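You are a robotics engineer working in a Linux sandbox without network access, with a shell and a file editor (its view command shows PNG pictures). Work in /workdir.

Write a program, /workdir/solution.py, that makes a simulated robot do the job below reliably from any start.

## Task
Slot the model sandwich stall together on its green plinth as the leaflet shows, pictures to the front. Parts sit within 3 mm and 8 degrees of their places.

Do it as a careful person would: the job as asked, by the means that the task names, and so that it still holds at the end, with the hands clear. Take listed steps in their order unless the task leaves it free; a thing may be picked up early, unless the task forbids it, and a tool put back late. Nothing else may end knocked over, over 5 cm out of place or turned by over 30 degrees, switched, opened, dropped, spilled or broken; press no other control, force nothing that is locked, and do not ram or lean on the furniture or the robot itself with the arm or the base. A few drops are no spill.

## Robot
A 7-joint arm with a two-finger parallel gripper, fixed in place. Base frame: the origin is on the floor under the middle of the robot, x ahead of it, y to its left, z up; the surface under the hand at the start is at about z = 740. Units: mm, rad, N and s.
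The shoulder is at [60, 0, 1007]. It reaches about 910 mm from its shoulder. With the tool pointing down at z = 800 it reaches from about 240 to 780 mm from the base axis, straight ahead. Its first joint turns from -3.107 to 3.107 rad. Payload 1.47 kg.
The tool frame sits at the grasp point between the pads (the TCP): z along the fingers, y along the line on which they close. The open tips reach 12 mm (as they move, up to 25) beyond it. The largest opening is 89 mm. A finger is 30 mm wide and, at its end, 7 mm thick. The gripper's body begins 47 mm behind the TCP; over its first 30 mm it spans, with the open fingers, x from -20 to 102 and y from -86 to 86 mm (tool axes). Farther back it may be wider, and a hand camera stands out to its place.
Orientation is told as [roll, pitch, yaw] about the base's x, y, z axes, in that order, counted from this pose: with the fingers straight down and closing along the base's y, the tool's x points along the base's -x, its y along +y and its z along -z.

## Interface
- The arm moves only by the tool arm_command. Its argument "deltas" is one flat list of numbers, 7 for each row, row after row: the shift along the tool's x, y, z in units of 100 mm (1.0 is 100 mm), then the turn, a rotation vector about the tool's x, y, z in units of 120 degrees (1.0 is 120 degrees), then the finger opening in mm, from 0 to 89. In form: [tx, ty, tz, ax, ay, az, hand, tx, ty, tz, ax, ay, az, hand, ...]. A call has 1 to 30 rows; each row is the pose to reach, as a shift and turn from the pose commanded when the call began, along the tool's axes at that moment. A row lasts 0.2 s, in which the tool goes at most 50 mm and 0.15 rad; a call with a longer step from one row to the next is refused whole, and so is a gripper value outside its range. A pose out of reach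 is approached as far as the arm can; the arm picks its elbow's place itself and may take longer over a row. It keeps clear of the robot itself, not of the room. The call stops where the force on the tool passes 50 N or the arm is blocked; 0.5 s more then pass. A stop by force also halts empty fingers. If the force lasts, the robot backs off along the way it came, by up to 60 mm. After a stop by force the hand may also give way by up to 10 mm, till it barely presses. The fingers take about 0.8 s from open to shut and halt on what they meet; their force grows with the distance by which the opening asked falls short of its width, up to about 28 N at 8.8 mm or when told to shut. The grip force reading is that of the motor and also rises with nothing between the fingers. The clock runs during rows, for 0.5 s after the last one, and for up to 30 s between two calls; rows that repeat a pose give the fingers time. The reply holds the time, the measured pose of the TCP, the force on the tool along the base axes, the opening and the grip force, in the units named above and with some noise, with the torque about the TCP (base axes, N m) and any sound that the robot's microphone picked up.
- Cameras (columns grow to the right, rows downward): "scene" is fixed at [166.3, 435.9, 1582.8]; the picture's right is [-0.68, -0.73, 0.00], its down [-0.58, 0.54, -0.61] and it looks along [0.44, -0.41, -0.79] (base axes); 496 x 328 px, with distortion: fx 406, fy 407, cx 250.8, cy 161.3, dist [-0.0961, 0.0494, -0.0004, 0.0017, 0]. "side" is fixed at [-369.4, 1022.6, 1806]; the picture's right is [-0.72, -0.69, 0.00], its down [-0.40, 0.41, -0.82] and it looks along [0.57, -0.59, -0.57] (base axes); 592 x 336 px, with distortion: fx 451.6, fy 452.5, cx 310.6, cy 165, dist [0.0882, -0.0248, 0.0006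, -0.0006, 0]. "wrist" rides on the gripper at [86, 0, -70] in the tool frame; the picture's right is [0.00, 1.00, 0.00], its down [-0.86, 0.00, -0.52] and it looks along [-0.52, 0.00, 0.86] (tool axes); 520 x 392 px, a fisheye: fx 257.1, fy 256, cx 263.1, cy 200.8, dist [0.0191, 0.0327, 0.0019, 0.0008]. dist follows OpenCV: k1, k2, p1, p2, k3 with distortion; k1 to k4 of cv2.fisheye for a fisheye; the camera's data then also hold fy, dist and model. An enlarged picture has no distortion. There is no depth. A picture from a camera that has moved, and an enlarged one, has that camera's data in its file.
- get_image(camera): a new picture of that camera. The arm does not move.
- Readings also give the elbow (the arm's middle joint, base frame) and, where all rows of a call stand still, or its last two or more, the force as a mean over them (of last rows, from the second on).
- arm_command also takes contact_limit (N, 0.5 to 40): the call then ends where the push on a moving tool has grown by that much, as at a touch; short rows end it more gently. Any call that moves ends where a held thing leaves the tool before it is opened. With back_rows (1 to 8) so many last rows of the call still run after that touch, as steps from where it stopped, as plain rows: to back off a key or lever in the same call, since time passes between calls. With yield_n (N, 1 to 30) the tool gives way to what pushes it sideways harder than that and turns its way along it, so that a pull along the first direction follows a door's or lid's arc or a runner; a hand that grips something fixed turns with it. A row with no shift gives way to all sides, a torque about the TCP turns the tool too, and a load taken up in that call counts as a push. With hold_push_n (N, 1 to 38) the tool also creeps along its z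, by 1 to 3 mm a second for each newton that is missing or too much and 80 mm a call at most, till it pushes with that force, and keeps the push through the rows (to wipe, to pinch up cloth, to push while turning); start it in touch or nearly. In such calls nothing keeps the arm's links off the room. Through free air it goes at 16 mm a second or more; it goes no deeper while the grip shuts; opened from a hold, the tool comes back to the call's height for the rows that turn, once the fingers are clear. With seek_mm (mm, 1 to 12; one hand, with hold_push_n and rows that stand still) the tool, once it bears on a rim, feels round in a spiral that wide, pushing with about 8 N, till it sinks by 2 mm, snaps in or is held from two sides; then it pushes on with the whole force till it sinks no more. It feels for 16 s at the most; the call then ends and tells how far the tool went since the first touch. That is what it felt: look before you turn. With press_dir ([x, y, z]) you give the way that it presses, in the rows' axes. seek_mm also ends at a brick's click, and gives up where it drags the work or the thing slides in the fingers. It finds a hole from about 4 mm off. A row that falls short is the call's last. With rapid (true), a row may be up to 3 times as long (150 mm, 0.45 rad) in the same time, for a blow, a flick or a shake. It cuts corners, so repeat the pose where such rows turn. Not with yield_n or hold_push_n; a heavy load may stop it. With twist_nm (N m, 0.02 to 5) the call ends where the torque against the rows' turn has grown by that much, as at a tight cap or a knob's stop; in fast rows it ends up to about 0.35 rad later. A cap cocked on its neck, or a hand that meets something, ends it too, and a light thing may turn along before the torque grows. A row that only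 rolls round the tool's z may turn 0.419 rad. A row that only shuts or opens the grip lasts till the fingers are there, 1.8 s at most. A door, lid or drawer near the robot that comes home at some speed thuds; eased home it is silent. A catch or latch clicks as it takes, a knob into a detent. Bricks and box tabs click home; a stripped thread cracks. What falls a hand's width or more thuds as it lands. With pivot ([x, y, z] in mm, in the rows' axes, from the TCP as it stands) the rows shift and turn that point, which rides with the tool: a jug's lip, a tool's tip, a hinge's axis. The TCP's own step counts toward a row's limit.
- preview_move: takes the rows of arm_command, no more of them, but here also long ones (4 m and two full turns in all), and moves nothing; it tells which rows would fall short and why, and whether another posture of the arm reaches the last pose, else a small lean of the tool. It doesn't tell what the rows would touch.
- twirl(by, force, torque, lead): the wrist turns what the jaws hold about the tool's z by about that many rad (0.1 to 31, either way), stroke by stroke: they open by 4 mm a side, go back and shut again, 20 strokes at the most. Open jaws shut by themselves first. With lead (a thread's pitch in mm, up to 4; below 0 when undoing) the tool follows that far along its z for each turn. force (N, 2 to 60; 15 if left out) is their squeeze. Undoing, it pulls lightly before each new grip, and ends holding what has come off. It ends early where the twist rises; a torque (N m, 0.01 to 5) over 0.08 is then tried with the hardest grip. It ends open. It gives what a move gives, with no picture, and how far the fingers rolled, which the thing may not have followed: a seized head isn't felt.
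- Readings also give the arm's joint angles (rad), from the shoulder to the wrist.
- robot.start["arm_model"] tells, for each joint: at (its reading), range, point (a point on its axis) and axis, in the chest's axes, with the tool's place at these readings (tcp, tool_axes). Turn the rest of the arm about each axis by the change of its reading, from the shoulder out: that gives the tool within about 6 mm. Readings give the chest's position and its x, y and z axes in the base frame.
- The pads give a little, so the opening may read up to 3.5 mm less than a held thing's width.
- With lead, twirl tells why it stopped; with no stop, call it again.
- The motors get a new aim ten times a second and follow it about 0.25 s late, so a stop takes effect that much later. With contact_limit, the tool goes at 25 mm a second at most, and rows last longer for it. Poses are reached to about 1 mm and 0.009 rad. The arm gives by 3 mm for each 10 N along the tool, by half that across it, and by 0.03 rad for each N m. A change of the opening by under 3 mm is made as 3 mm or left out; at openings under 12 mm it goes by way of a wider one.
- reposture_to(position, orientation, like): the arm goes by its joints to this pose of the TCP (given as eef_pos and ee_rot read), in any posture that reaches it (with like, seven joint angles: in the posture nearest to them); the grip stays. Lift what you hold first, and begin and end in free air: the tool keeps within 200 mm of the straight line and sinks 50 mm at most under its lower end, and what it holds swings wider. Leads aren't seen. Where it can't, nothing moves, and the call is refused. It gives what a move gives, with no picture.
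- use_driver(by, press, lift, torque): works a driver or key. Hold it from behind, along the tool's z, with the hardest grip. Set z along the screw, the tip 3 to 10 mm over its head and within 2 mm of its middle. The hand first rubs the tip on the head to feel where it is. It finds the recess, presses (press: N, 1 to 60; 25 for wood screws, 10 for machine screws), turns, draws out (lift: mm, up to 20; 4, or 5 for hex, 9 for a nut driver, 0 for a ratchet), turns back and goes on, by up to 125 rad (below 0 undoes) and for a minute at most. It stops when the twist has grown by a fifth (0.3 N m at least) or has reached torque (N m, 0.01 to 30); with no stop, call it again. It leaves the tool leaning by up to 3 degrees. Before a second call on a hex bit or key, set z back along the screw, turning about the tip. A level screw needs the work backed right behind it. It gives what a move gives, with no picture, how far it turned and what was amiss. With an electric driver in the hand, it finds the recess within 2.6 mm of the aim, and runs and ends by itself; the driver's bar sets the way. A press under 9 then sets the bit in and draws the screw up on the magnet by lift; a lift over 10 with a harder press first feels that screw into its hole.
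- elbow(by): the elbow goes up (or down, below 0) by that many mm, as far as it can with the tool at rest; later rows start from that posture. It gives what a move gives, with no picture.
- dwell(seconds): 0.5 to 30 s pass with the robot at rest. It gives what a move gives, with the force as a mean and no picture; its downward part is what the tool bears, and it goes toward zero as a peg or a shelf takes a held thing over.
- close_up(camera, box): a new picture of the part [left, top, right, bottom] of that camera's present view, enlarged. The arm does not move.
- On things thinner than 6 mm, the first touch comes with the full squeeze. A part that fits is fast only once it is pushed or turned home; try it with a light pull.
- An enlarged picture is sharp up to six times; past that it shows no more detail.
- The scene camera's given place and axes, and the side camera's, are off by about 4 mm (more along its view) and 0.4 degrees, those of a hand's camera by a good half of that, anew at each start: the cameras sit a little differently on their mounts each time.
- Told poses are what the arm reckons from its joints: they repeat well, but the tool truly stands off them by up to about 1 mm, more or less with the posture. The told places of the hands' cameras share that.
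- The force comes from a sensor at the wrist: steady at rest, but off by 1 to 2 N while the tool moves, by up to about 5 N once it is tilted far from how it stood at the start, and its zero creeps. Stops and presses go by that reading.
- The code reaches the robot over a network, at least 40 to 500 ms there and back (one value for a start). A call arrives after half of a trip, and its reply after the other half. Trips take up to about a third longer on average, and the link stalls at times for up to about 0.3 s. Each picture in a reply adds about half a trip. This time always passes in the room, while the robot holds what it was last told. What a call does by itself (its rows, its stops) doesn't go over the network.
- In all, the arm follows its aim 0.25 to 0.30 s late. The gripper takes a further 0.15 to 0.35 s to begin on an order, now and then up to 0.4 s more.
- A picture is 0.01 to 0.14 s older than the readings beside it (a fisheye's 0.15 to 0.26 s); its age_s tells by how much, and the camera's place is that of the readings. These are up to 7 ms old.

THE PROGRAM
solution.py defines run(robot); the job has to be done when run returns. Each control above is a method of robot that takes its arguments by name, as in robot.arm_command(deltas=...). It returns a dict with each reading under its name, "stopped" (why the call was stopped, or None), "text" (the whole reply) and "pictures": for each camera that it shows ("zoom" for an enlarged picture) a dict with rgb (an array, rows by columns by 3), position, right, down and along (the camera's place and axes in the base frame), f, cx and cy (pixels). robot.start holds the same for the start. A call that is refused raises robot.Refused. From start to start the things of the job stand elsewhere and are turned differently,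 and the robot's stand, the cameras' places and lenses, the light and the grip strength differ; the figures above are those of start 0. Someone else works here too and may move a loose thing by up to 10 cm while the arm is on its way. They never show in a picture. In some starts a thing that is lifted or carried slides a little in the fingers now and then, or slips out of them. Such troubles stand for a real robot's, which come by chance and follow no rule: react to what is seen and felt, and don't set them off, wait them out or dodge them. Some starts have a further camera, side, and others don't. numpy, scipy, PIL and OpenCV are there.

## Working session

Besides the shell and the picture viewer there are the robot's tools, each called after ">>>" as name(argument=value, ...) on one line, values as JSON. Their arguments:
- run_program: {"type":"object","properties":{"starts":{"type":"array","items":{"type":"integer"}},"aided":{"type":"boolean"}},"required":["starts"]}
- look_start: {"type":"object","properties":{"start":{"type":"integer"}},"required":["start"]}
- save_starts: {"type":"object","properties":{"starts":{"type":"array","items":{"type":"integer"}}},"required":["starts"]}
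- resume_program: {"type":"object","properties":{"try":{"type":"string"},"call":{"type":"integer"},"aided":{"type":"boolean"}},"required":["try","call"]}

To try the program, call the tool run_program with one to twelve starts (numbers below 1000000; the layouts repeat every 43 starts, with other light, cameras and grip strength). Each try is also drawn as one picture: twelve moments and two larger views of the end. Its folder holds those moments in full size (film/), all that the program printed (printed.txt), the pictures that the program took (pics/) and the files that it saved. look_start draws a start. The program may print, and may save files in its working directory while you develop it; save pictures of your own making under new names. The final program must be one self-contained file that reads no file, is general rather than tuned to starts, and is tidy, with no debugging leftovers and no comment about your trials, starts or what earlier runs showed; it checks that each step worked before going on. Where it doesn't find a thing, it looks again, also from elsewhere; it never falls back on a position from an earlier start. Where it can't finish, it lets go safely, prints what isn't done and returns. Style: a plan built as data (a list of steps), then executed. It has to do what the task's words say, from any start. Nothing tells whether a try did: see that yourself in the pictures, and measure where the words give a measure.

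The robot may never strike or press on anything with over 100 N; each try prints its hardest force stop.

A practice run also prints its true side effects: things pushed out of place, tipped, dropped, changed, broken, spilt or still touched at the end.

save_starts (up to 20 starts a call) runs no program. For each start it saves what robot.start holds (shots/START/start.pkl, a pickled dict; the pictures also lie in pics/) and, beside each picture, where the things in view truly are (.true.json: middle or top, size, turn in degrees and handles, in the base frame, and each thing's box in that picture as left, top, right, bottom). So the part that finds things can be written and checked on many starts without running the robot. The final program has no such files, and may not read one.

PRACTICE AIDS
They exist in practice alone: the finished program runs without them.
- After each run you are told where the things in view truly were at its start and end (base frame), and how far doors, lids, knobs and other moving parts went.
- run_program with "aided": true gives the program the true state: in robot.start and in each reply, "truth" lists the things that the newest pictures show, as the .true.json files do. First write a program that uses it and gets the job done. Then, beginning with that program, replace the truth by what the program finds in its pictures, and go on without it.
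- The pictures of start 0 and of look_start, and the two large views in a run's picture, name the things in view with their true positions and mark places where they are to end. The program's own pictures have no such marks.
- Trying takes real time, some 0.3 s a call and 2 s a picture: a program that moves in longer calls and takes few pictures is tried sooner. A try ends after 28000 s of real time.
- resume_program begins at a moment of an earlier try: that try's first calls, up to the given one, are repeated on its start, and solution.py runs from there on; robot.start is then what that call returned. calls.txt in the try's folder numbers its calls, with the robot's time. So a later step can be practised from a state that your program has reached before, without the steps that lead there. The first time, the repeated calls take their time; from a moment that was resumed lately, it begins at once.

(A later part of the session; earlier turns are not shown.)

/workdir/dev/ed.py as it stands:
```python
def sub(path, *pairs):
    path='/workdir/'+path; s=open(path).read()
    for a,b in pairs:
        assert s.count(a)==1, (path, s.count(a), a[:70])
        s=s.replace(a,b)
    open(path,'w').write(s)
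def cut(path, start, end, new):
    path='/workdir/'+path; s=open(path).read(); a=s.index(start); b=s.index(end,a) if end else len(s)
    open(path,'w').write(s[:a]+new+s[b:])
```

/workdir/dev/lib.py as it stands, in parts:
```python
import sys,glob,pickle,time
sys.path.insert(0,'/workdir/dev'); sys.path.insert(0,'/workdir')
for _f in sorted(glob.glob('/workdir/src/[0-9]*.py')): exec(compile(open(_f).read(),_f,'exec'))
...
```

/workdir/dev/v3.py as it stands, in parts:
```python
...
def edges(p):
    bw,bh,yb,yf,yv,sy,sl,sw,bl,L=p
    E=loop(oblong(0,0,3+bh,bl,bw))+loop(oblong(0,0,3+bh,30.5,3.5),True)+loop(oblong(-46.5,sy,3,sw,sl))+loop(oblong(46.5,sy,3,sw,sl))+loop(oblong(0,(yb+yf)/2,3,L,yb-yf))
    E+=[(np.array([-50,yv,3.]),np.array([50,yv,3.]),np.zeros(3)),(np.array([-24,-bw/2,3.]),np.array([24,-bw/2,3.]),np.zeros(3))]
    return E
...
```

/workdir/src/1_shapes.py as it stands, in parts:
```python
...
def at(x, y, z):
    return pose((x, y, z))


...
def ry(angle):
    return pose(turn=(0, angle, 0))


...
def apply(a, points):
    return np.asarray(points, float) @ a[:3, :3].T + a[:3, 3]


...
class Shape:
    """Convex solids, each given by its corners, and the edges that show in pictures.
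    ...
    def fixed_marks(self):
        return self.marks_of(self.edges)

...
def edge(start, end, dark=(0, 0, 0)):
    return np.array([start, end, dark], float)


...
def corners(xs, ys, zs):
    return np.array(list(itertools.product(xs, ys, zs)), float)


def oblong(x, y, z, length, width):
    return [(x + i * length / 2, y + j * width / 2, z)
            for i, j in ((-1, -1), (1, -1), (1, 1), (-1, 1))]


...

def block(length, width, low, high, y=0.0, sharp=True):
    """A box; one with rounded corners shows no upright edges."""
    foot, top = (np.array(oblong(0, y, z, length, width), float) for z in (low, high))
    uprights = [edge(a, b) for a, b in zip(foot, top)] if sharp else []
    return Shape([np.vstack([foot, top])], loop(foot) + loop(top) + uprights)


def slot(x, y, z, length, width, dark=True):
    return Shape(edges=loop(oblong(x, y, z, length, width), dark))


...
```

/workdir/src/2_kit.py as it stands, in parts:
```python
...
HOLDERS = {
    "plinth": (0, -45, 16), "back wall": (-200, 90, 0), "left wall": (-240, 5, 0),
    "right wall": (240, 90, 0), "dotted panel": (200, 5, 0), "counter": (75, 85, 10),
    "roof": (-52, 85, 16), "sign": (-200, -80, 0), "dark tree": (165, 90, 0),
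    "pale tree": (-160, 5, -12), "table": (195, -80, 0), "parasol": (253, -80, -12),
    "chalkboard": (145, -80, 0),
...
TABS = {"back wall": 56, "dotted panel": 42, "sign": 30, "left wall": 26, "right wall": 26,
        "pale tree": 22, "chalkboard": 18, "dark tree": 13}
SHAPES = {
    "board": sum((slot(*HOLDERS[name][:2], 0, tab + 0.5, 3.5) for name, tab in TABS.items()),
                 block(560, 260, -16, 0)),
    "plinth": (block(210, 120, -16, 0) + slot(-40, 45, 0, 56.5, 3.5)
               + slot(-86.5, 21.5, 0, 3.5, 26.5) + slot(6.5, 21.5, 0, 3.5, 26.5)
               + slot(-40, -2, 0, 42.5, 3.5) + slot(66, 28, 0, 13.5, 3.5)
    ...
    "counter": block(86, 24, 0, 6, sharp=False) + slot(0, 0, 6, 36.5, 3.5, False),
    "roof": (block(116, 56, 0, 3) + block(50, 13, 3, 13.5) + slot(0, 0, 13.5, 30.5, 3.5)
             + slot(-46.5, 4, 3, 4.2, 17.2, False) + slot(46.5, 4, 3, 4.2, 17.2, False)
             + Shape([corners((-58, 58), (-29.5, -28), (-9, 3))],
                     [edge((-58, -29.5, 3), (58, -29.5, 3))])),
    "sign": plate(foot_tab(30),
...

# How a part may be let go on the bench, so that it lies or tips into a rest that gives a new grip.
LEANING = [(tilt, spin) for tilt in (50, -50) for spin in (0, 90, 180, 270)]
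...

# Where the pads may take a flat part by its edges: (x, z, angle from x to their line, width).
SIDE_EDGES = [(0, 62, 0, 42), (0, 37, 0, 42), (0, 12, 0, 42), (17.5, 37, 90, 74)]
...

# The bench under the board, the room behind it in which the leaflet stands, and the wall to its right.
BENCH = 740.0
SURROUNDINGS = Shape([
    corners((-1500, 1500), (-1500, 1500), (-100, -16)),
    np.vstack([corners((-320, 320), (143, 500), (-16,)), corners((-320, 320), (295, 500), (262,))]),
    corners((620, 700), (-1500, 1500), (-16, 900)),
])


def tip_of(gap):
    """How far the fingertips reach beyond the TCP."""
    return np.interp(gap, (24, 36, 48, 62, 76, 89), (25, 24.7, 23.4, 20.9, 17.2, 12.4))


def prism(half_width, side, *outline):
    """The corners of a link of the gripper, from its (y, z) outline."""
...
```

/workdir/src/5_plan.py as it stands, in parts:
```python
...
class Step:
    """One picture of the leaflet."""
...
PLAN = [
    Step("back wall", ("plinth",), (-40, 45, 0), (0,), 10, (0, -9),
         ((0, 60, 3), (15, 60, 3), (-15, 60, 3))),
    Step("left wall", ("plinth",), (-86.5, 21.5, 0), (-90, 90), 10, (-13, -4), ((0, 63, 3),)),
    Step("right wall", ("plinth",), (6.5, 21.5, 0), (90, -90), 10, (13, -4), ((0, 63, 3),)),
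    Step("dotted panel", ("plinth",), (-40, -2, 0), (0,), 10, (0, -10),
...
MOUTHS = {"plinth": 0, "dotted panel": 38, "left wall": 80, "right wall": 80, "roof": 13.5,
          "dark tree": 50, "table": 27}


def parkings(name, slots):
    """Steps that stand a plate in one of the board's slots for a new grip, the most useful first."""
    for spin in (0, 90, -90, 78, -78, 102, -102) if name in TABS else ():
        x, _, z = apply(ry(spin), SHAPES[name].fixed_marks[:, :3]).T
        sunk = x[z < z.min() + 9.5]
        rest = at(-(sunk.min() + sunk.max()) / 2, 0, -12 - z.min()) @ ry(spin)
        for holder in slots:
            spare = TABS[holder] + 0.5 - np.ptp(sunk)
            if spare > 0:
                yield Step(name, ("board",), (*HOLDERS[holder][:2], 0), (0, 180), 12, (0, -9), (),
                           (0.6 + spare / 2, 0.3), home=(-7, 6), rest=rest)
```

```bash
cd /workdir && cp -r src /tmp/src_bak_1100 && cat > /tmp/e.py <<'EOF'
import sys; sys.path.insert(0,'/workdir/dev')
from ed import *
# ---- kit
sub('src/1_shapes.py',('''def block(length, width, low, high, y=0.0, sharp=True):
    """A box; one with rounded corners shows no upright edges."""
    foot, top = (np.array(oblong(0, y, z, length, width), float) for z in (low, high))''','''def block(length, width, low, high, over=(0, 0), sharp=True):
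    """A box; one with rounded corners shows no upright edges."""
    foot, top = (np.array(oblong(*over, z, length, width), float) for z in (low, high))'''))
sub('src/2_kit.py',('''                 block(560, 260, -16, 0)),''','''                 block(560, 260, -16, 0) + block(70, 32, 0, 16, HOLDERS["roof"][:2])
                 + block(60, 14, 0, 10, HOLDERS["counter"][:2])),'''),
('''    "roof": (block(116, 56, 0, 3) + block(50, 13, 3, 13.5) + slot(0, 0, 13.5, 30.5, 3.5)
             + slot(-46.5, 4, 3, 4.2, 17.2, False) + slot(46.5, 4, 3, 4.2, 17.2, False)
             + Shape([corners((-58, 58), (-29.5, -28), (-9, 3))],
                     [edge((-58, -29.5, 3), (58, -29.5, 3))])),''','''    "roof": sum((slot(*spot, 4.2, 17.2, False) for spot in corners((-46.5, 46.5), (4,), (0, 3))),
                block(116, 56, 0, 3) + block(50, 13, 3, 13.5) + slot(0, 0, 13.5, 30.5, 3.5)
                + Shape([corners((-58, 58), (-29.5, -28), (-9, 3))],
                        [edge((-58, -29.5, 3), (58, -29.5, 3))])),'''))
cut('src/2_kit.py','# How a part may be let go on the bench','# Where the pads may take a flat part','''# How a part may be let go on the bench for a new grip, and the rest into which it then tips.
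FLAT = {(side * tilt, spin): (side * 90, spin)
        for tilt, spin in [(90, 0), (50, 0), (50, 90), (50, 180), (50, 270)] for side in (1, -1)}
STOPOVERS = dict.fromkeys(TABS, FLAT) | {
    "counter": dict.fromkeys([(0, 0), (40, 0), (-40, 0), (180, 0), (140, 0), (-140, 0), (0, 50), (0, -50)],
                             (0, 0)),
    "roof": dict.fromkeys([(-9, 0), (0, 72), (0, -72), (50, 0), (-50, 0)], (-9, 0)) | {(180, 0): (180, 0)},
    "table": {(0, -100): (0, -76)}, "parasol": {(0, -67): (0, -67)}}

''')
cut('src/2_kit.py','# The bench under the board','def tip_of','''BENCH = 740.0


def surroundings(behind):
    """The bench, the leaflet that stands that far behind the board's middle, and the wall to its right."""
    return Shape([
        corners((-1500, 1500), (-1500, 1500), (-100, -16)),
        np.vstack([corners((-320, 320), (behind, 500), (-16,)),
                   corners((-320, 320), (behind + 130, 500), (262,))]),
        corners((620, 700), (-1500, 1500), (-16, 900)),
    ])


''')
# ---- plan
cut('src/5_plan.py','def parkings(name, slots):',None,'''# The slots in which a plate may be stood for a new grip: (thing, place, way it runs, length).
SLOTS = ([("board", (*HOLDERS[name][:2], 0), 0, tab + 0.5) for name, tab in TABS.items()]
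         + [("plinth", step.place, step.turns[0], TABS[step.part] + 0.5)
            for step in PLAN if step.onto == ("plinth",) and step.part in TABS])


def parkings(name):
    """Steps that stand a plate in a slot: upright, on its side or on a corner, with what that costs."""
    for spin, cost in {0: 0, 90: 20, -90: 20, 78: 30, -78: 30, 102: 30, -102: 30}.items():
        x, _, z = apply(ry(spin), SHAPES[name].fixed_marks[:, :3]).T
        sunk = x[z < z.min() + 9.5]
        rest = at(-(sunk.min() + sunk.max()) / 2, 0, -10 - z.min()) @ ry(spin)
        for base, place, turn, length in SLOTS if name in TABS else ():
            spare = length - np.ptp(sunk)
            if spare > 0:
                yield cost, Step(name, (base,), place, (turn, turn + 180), 10, (0, -9), (),
                                 (0.6 + spare / 2, 0.3), home=(-9, 4), rest=rest)
''')
sub('src/5_plan.py',('''"dark tree": 50, "table": 27}


# The slots''','''"dark tree": 50, "table": 27}

# The slots'''))
EOF
python3 /tmp/e.py; grep -n "SURROUNDINGS\|surroundings\|block(.*y=" src/*.py | cut -c1-150; grep -h "let go: off" runs/033_start{2,40,32,23}/trace.txt | head -0
```

```text
src/2_kit.py:91:def surroundings(behind):
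src/6_job.py:35:        self.surroundings = Thing("surroundings", SURROUNDINGS, np.eye(4), self.board)
src/6_job.py:46:            standing.append(self.surroundings)
src/6_job.py:141:            view.known |= {thing: thing.pose for thing in [*self.present(), self.surroundings]}
src/6_job.py:184:        return things + [self.hand] + [self.surroundings] * (self.board.local is not None)
src/6_job.py:296:        seen &= ~view.hidden(points + 10 * UP, None, [self.surroundings])
```

```bash
cd /workdir; wc -l src/*.py dev/*.py; cat build.sh; cat src/1_shapes.py
```

```text
   298 src/1_shapes.py
   135 src/2_kit.py
   405 src/3_vision.py
   218 src/4_arm.py
    65 src/5_plan.py
   811 src/6_job.py
    22 dev/b1.py
    52 dev/base.py
    37 dev/c1.py
    54 dev/collect.py
    11 dev/d1.py
     9 dev/d2.py
    13 dev/d3.py
     7 dev/d4.py
    22 dev/d5.py
    18 dev/d6.py
    19 dev/d7.py
    23 dev/drop.py
    23 dev/e1.py
    30 dev/e2.py
     9 dev/e3.py
     9 dev/ed.py
    15 dev/f1.py
    40 dev/fit0.py
    17 dev/g1.py
     6 dev/g2.py
    35 dev/kin0.py
    18 dev/kin_only.py
    16 dev/lib.py
    10 dev/m2.py
     4 dev/m3.py
     5 dev/m4.py
    17 dev/m5.py
    23 dev/meas.py
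     2 dev/only.py
    11 dev/rs.py
    18 dev/rv.py
    16 dev/s2.py
    11 dev/s3.py
    14 dev/show.py
    56 dev/sim.py
    45 dev/sim2.py
    15 dev/slips.py
    24 dev/survey.py
    31 dev/t1.py
    22 dev/t2.py
    26 dev/t3.py
    15 dev/v0.py
    21 dev/v1.py
    24 dev/v10.py
    14 dev/v11.py
    11 dev/v2.py
    17 dev/v3.py
     6 dev/v4.py
     9 dev/v5.py
    11 dev/v6.py
     6 dev/v7.py
     6 dev/v8.py
     5 dev/v9.py
   116 dev/wrap.py
     7 dev/x.py
  3055 total
#!/bin/bash
# ./build.sh [final | extra.py]
cd /workdir; cat src/[0-9]*.py > solution.py
if [ "$1" != final ]; then [ -n "$1" ] && cat "$1" >> solution.py; cat dev/wrap.py >> solution.py; fi
python3 -c "import ast;ast.parse(open('/workdir/solution.py').read())" && wc -l solution.py
"""Slots the model sandwich stall together on its plinth, in the leaflet's order.

Every thing has a model of edges and convex solids. The edges are fitted to enlarged
pictures to tell where it is; the solids tell what hides it and where the hand has room.
Lengths are in mm and angles in degrees. Poses are 4 x 4 matrices.
"""
import collections
import contextlib
import functools
import itertools
from dataclasses import dataclass, field

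import cv2
import numpy as np
from scipy.ndimage import gaussian_filter, gaussian_filter1d, maximum_filter
from scipy.spatial import ConvexHull
from scipy.spatial.transform import Rotation

norm = np.linalg.norm
UP = np.array([0.0, 0.0, 1.0])


class Trouble(Exception):
    """A step did not work as it should."""


class Hopeless(Trouble):
    """A trouble that another attempt would not mend."""


# ---------------------------------------------------------------- poses

def pose(shift=(0, 0, 0), turn=(0, 0, 0)):
    """The pose with this shift and this rotation vector."""
    result = np.eye(4)
    result[:3, :3] = cv2.Rodrigues(np.radians(np.asarray(turn, float)))[0]
    result[:3, 3] = shift
    return result


def at(x, y, z):
    return pose((x, y, z))


def rx(angle):
    return pose(turn=(angle, 0, 0))


def ry(angle):
    return pose(turn=(0, angle, 0))


def rz(angle):
    return pose(turn=(0, 0, angle))


def frame(origin, *axes):
    result = pose(origin)
    result[:3, :3] = Rotation.from_matrix(np.column_stack(axes)).as_matrix()
    return result


def inv(a):
    result = np.eye(4)
    result[:3, :3] = a[:3, :3].T
    result[:3, 3] = -a[:3, 3] @ a[:3, :3]
    return result


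def apply(a, points):
    return np.asarray(points, float) @ a[:3, :3].T + a[:3, 3]


def turn_of(a):
    return Rotation.from_matrix(a[:3, :3]).as_rotvec(degrees=True)


def apart(a, b):
    """The distance and the angle between two poses."""
    return norm(a[:3, 3] - b[:3, 3]), norm(turn_of(inv(a) @ b))


def between(a, b, share):
    step = inv(a) @ b
    return a @ pose(step[:3, 3] * share, turn_of(step) * share)


def unit(v):
    return v / np.maximum(norm(v, axis=-1, keepdims=True), 1e-9)


def angle_between(u, v):
    return np.degrees(np.arccos(np.clip(unit(u) @ unit(v), -1, 1)))


def swing(u, v):
    """The least rotation that takes direction u to direction v."""
    return pose(turn=unit(np.cross(u, v)) * angle_between(u, v))


# ---------------------------------------------------------------- shapes

def along(a, b, spacing, least=2):
    """Points spread evenly between a and b."""
    count = max(least, int(norm(b - a) / spacing))
    return a + np.outer((np.arange(count) + 0.5) / count, b - a)


class Shape:
    """Convex solids, each given by its corners, and the edges that show in pictures.

    An edge is (start, end, dark), where dark points to its darker side or is zero.
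    A turned shape also has a profile of (radius, z), which gives its outline in each view.
    """

    def __init__(self, solids=(), edges=(), profile=()):
        self.solids = [np.array(corners, float) for corners in solids]
        self.edges, self.profile = list(edges), profile

    def __add__(self, other):
        return Shape(self.solids + other.solids, self.edges + other.edges, self.profile)

    def hulls(self):
        return [ConvexHull(corners) for corners in self.solids]

    def planes(self):
        """The faces of all solids, and the index at which each solid's faces begin."""
        faces = [np.unique(hull.equations.round(5), axis=0) for hull in self.hulls]
        return np.vstack(faces), np.cumsum([0] + [len(f) for f in faces[:-1]])

    def skin(self):
        """Points along the creases of the solids."""
        points = list(self.solids)
        for hull in self.hulls:
            for i, k in itertools.product(range(len(hull.simplices)), range(3)):
                j = hull.neighbors[i, k]
                a, b = hull.points[np.delete(hull.simplices[i], k)]
                creased = hull.equations[i, :3] @ hull.equations[j, :3] < 0.999
                if i < j and creased and norm(b - a) > 6:
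                    points.append(along(a, b, max(4.5, norm(b - a) / 14), 1))
        return np.vstack(points)

    def flesh(self):
        """Points spread through the solids."""
        corners = np.vstack(self.solids)
        points = np.random.default_rng(0).uniform(corners.min(0), corners.max(0), (900, 3))
        return points[self.distance(points) < 0][:100].astype(np.float32)

    def centre(self):
        corners = np.vstack(self.solids)
        return (corners.min(0) + corners.max(0)) / 2

    def radius(self):
        return norm(np.vstack(self.solids) - self.centre, axis=1).max()

    def fixed_marks(self):
        return self.marks_of(self.edges)

    @staticmethod
    def marks_of(edges):
        """Rows of point, direction, dark side and edge length, spread along the edges."""
        rows = [np.zeros((0, 10))]
        for a, b, dark in edges:
            points = along(a, b, 1.0)
            rest = np.r_[unit(b - a), dark, norm(b - a)]
            rows.append(np.c_[points, np.tile(rest, (len(points), 1))])
        return np.vstack(rows)

    def marks(self, eye):
        """The marks on the edges, with those on the outline as seen from the eye."""
        limbs = []
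        for (r0, z0), (r1, z1) in zip(self.profile, self.profile[1:]):
            if abs(z1 - z0) < 2.5:
                continue
            reach = (r0 + (r1 - r0) * (eye[2] - z0) / (z1 - z0)) / max(norm(eye[:2]), 1e-6)
            for side in (-1, 1) if abs(reach) < 1 else ():
                w = np.arctan2(eye[1], eye[0]) + side * np.arccos(reach)
                out = np.array([np.cos(w), np.sin(w), 0])
                limbs.append(edge(r0 * out + z0 * UP, r1 * out + z1 * UP))
        return np.vstack([self.fixed_marks, self.marks_of(limbs)])

    def distance(self, points):
        """How far each point is outside the solids, or less near their corners."""
        planes, starts = self.planes
        heights = points @ planes[:, :3].T + planes[:, 3]
        return np.maximum.reduceat(heights, starts, axis=1).min(1)

    def entry(self, eye, points, grow=0.0):
        """The share of the way from the eye to each point that is clear of the grown solids."""
        planes, starts = self.planes
        rays, shares = points - eye, np.ones(len(points))
        near = norm(np.cross(unit(rays), self.centre - eye), axis=1) < self.radius + 3
        height = planes[:, :3] @ eye + planes[:, 3] - grow
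        slope = rays[near] @ planes[:, :3].T
        slope[slope == 0] = 1e-9
        crossing = -height / slope
        enter = np.maximum.reduceat(np.where(slope < 0, crossing, 0.05), starts, axis=1)
        leave = np.minimum.reduceat(np.where(slope > 0, crossing, 1.0), starts, axis=1)
        enter = np.maximum(enter, 0.05)
        shares[near] = np.where(enter < np.minimum(leave, 1.0), enter, 1.0).min(1)
        return shares


def edge(start, end, dark=(0, 0, 0)):
    return np.array([start, end, dark], float)


def loop(points, dark=False):
    """The edges round a flat polygon, whose inside may be dark."""
    points = np.array(points, float)
    return [edge(a, b, dark * unit(points.mean(0) - (a + b) / 2))
            for a, b in zip(points, np.roll(points, -1, 0)) if norm(b - a) > 0.5]


def corners(xs, ys, zs):
    return np.array(list(itertools.product(xs, ys, zs)), float)


def oblong(x, y, z, length, width):
    return [(x + i * length / 2, y + j * width / 2, z)
            for i, j in ((-1, -1), (1, -1), (1, 1), (-1, 1))]


def circle(radius, z, sides):
    w = np.arange(sides) * 2 * np.pi / sides
    return np.c_[radius * np.cos(w), radius * np.sin(w), np.full(sides, z)]


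def block(length, width, low, high, over=(0, 0), sharp=True):
    """A box; one with rounded corners shows no upright edges."""
    foot, top = (np.array(oblong(*over, z, length, width), float) for z in (low, high))
    uprights = [edge(a, b) for a, b in zip(foot, top)] if sharp else []
    return Shape([np.vstack([foot, top])], loop(foot) + loop(top) + uprights)


def slot(x, y, z, length, width, dark=True):
    return Shape(edges=loop(oblong(x, y, z, length, width), dark))


def plate(*pieces):
    """A 3 mm plate, from the (x, z) of its right half, in convex pieces from the bottom up."""
    half = [point for piece in pieces for point in piece]
    outline = half + [(-x, z) for x, z in reversed(half)]
    front, back = (np.array([(x, y, z) for x, z in outline]) for y in (-1.5, 1.5))
    solids = [np.vstack([corners((-x, x), (-1.5, 1.5), (z,)) for x, z in piece])
              for piece in pieces]
    return Shape(solids, loop(front) + loop(back) + [edge(a, b) for a, b in zip(front, back)])


def foot_tab(length):
    return [(length / 2 - 2, -10), (length / 2, -8), (length / 2, 0)]


def top_tab(length, z):
    return [(length / 2, z), (length / 2, z + 4), (length / 2 - 2, z + 6)]


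def turned(*pieces):
    """A round shape, from its (radius, z) in convex pieces from the bottom up."""
    profile = [point for piece in pieces for point in piece]
    solids = [np.vstack([circle(r, z, 12) for r, z in piece]) for piece in pieces]
    rings = [loop(circle(r, z, 24)) for r, z in dict.fromkeys(profile) if r > 3]
    return Shape(solids, itertools.chain(*rings), profile)


class Thing:
    """A shape at a pose, which is counted from its parent if it has one."""

    def __init__(self, name, shape=None, local=None, parent=None):
        self.name, self.shape, self.local, self.parent = name, shape, local, parent

    def pose_given(self, known):
        """Its pose if the things in known had the poses told there."""
        if self in known:
            return known[self]
        return self.local if self.parent is None else self.parent.pose_given(known) @ self.local

    @property
    def pose(self):
        return self.pose_given({})

    @property
    def centre(self):
        return apply(self.pose, self.shape.centre)

    def rides_on(self, other):
        return self is other or (self.parent is not None and self.parent.rides_on(other))

    def put(self, where, parent=None):
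        self.local = where if parent is None else inv(parent.pose) @ where
        self.parent = parent
```

```bash
cd /workdir; cat src/2_kit.py
```

```text
# ---------------------------------------------------------------- the kit and the hand
# Seen from the front, a part's x goes right, its y back and its z up. Its origin is the
# middle of the face that it stands on; that of the plinth and the board is on top.

CROWN = [(7.5, 27), (16.5, 29.3), (22, 34.7), (24, 42), (22, 50), (14, 64), (8, 70)]
TRUNK = [(11, 0), (7.5, 27)]
SIDE_WALL = plate(foot_tab(26), [(21, 0), (21, 74)], top_tab(16, 74))

# The parts board has a holder for each part; that of a plate is a slot for its tab.
HOLDERS = {
    "plinth": (0, -45, 16), "back wall": (-200, 90, 0), "left wall": (-240, 5, 0),
    "right wall": (240, 90, 0), "dotted panel": (200, 5, 0), "counter": (75, 85, 10),
    "roof": (-52, 85, 16), "sign": (-200, -80, 0), "dark tree": (165, 90, 0),
    "pale tree": (-160, 5, -12), "table": (195, -80, 0), "parasol": (253, -80, -12),
    "chalkboard": (145, -80, 0),
}
TABS = {"back wall": 56, "dotted panel": 42, "sign": 30, "left wall": 26, "right wall": 26,
        "pale tree": 22, "chalkboard": 18, "dark tree": 13}

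SHAPES = {
    "board": sum((slot(*HOLDERS[name][:2], 0, tab + 0.5, 3.5) for name, tab in TABS.items()),
                 block(560, 260, -16, 0) + block(70, 32, 0, 16, HOLDERS["roof"][:2])
                 + block(60, 14, 0, 10, HOLDERS["counter"][:2])),
    "plinth": (block(210, 120, -16, 0) + slot(-40, 45, 0, 56.5, 3.5)
               + slot(-86.5, 21.5, 0, 3.5, 26.5) + slot(6.5, 21.5, 0, 3.5, 26.5)
               + slot(-40, -2, 0, 42.5, 3.5) + slot(66, 28, 0, 13.5, 3.5)
               + slot(58, -31, 0, 8.5, 8.5) + slot(-78, -42, 0, 18.5, 3.5)),
    "back wall": plate(foot_tab(56), [(48, 0), (48, 74)]),
    "left wall": SIDE_WALL,
    "right wall": SIDE_WALL,
    "dotted panel": plate(foot_tab(42), [(48, 0), (48, 32)], top_tab(36, 32)),
    "counter": block(86, 24, 0, 6, sharp=False) + slot(0, 0, 6, 36.5, 3.5, False),
    "roof": sum((slot(*spot, 4.2, 17.2, False) for spot in corners((-46.5, 46.5), (4,), (0, 3))),
                block(116, 56, 0, 3) + block(50, 13, 3, 13.5) + slot(0, 0, 13.5, 30.5, 3.5)
                + Shape([corners((-58, 58), (-29.5, -28), (-9, 3))],
                        [edge((-58, -29.5, 3), (58, -29.5, 3))])),
    "sign": plate(foot_tab(30),
                  [(27, 0), (29.8, 1.2), (31, 4), (31, 28), (29.8, 30.8), (27, 32)]),
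    "dark tree": plate(foot_tab(13), TRUNK, CROWN + [(3.4, 71.2), (1.75, 68.5), (1.75, 36)]),
    "pale tree": plate([(1.75, 36), (1.75, 0)] + TRUNK, CROWN + [(0, 72)]),
    "table": (turned([(2.5, -10), (4, -8.3), (4, 0)], [(11, 0), (11, 3), (7, 6)],
                     [(7, 6), (7, 19)], [(17, 19), (16.8, 26.7)])
              + Shape(edges=loop(circle(3.5, 27, 12)))),
    "parasol": turned([(0.5, 0), (2, 3.5), (2, 52)], [(23, 52), (23, 60), (2, 71)],
                      [(2, 71), (3, 73), (0.7, 77)]),
    "chalkboard": plate(foot_tab(18), [(14, 0), (14, 40)]),
}

# The things of one plain colour, as the logarithms of red and of blue over green.
TINTS = {"plinth": (-0.13, -0.5), "table": (0.05, -0.1), "parasol": (0.6, -1.4)}

# The plates that have a picture on one face only.
PLAIN_BACKED = ("back wall", "dotted panel", "sign", "chalkboard")

# How loose things come to rest on a level floor, as (tilt about x, after a turn about y).
RESTS = {name: [(90, 0)] for name in TABS} | {
    "plinth": [(0, 0)], "counter": [(0, 0), (90, 0)], "roof": [(-9, 0), (180, 0)],
    "table": [(76, 0), (180, 0)], "parasol": [(51, 0), (67, 0), (144, 0)]}

# How a part may be let go on the bench for a new grip, and the rest into which it then tips.
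FLAT = {(side * tilt, spin): (side * 90, spin)
        for tilt, spin in [(90, 0), (50, 0), (50, 90), (50, 180), (50, 270)] for side in (1, -1)}
STOPOVERS = dict.fromkeys(TABS, FLAT) | {
    "counter": dict.fromkeys([(0, 0), (40, 0), (-40, 0), (180, 0), (140, 0), (-140, 0), (0, 50), (0, -50)],
                             (0, 0)),
    "roof": dict.fromkeys([(-9, 0), (0, 72), (0, -72), (50, 0), (-50, 0)], (-9, 0)) | {(180, 0): (180, 0)},
    "table": {(0, -100): (0, -76)}, "parasol": {(0, -67): (0, -67)}}

# Where the pads may take a flat part by its edges: (x, z, angle from x to their line, width).
SIDE_EDGES = [(0, 62, 0, 42), (0, 37, 0, 42), (0, 12, 0, 42), (17.5, 37, 90, 74)]
TREE_EDGES = [(0, 41, 0, 48), (0, 12, 0, 19)]
EDGE_HOLDS = {
    "back wall": [(40, 37, 90, 74), (0, -4, 0, 56)],
    "left wall": SIDE_EDGES, "right wall": SIDE_EDGES,
    "dotted panel": [(38, 16, 90, 32), (0, 14, 90, 48)],
    "counter": [(0, 0, 90, 24), (28, 0, 90, 24)],
    "roof": [(42, 0, 90, 57.5), (0, 0, 90, 57.5)],
    "sign": [(0, 24, 0, 62), (0, 10, 0, 62), (22, 16, 90, 32), (0, 11, 90, 42)],
    "dark tree": TREE_EDGES, "pale tree": TREE_EDGES,
    "chalkboard": [(0, 34, 0, 28), (0, 8, 0, 28), (0, 15, 90, 50)],
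}

# For the flat parts that end level: the frame of their middle plane, and their thickness.
SLABS = {"counter": (at(0, 0, 3) @ rx(90), 6), "roof": (at(0, -0.75, 1.5) @ rx(90), 3)}

BENCH = 740.0


def surroundings(behind):
    """The bench, the leaflet that stands that far behind the board's middle, and the wall to its right."""
    return Shape([
        corners((-1500, 1500), (-1500, 1500), (-100, -16)),
        np.vstack([corners((-320, 320), (behind, 500), (-16,)),
                   corners((-320, 320), (behind + 130, 500), (262,))]),
        corners((620, 700), (-1500, 1500), (-16, 900)),
    ])


def tip_of(gap):
    """How far the fingertips reach beyond the TCP."""
    return np.interp(gap, (24, 36, 48, 62, 76, 89), (25, 24.7, 23.4, 20.9, 17.2, 12.4))


def prism(half_width, side, *outline):
    """The corners of a link of the gripper, from its (y, z) outline."""
    return [(x, side * y, z) for x in (-half_width, half_width) for y, z in outline]


@functools.lru_cache(maxsize=None)
def hand_shape(gap):
    """The fingers, the gripper's body, its camera and the wrist, in the tool frame."""
    tip, inner = tip_of(gap), gap / 2
    outer, back, joint = inner + 6.5, inner + 13.3, (inner + 30.5, tip - 56.5)
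    out, high = (np.interp(gap, (3, 36, 60, 89), sizes)
                 for sizes in ((55, 69, 78, 87), (-37.5, -45.5, -52, -62)))
    solids = []
    for side in (-1, 1):
        solids += [
            prism(15.5, side, (inner, tip - 40), (inner, tip - 2), (outer, tip - 2), (outer, tip - 40))
            + prism(13.5, side, (inner, tip), (outer, tip)),
            prism(8, side, (outer, tip - 42), (outer, tip - 9), (back, tip - 9), (back, tip - 42)),
            prism(14, side, (inner + 1, tip - 42), (inner + 17, tip - 44), (inner + 19, -50), (5, -50)),
            prism(8.5, side, (back + 1, tip - 41), joint, (back, tip - 60)),
            prism(6.5, side, joint, (out, high), (out, high - 6), (45, high - 22)),
        ]
    solids += [
        np.vstack([corners((-22, 29), (-53, 53), (-47,)), corners((-37, 37), (-53, 53), (-155,))]),
        corners((-57, -25), (-16, 16), (-80, -122)),
        prism(13, 1, (77, -76), (97, -65), (110, -88), (90, -100)) @ np.eye(3)[[1, 0, 2]],
        prism(6, 1, (90, -85), (90, -100), (30, -115), (30, -130)) @ np.eye(3)[[1, 0, 2]],
        np.vstack([circle(42, -155, 8), circle(55, -290, 8)]),
    ]
    return Shape(solids)
```

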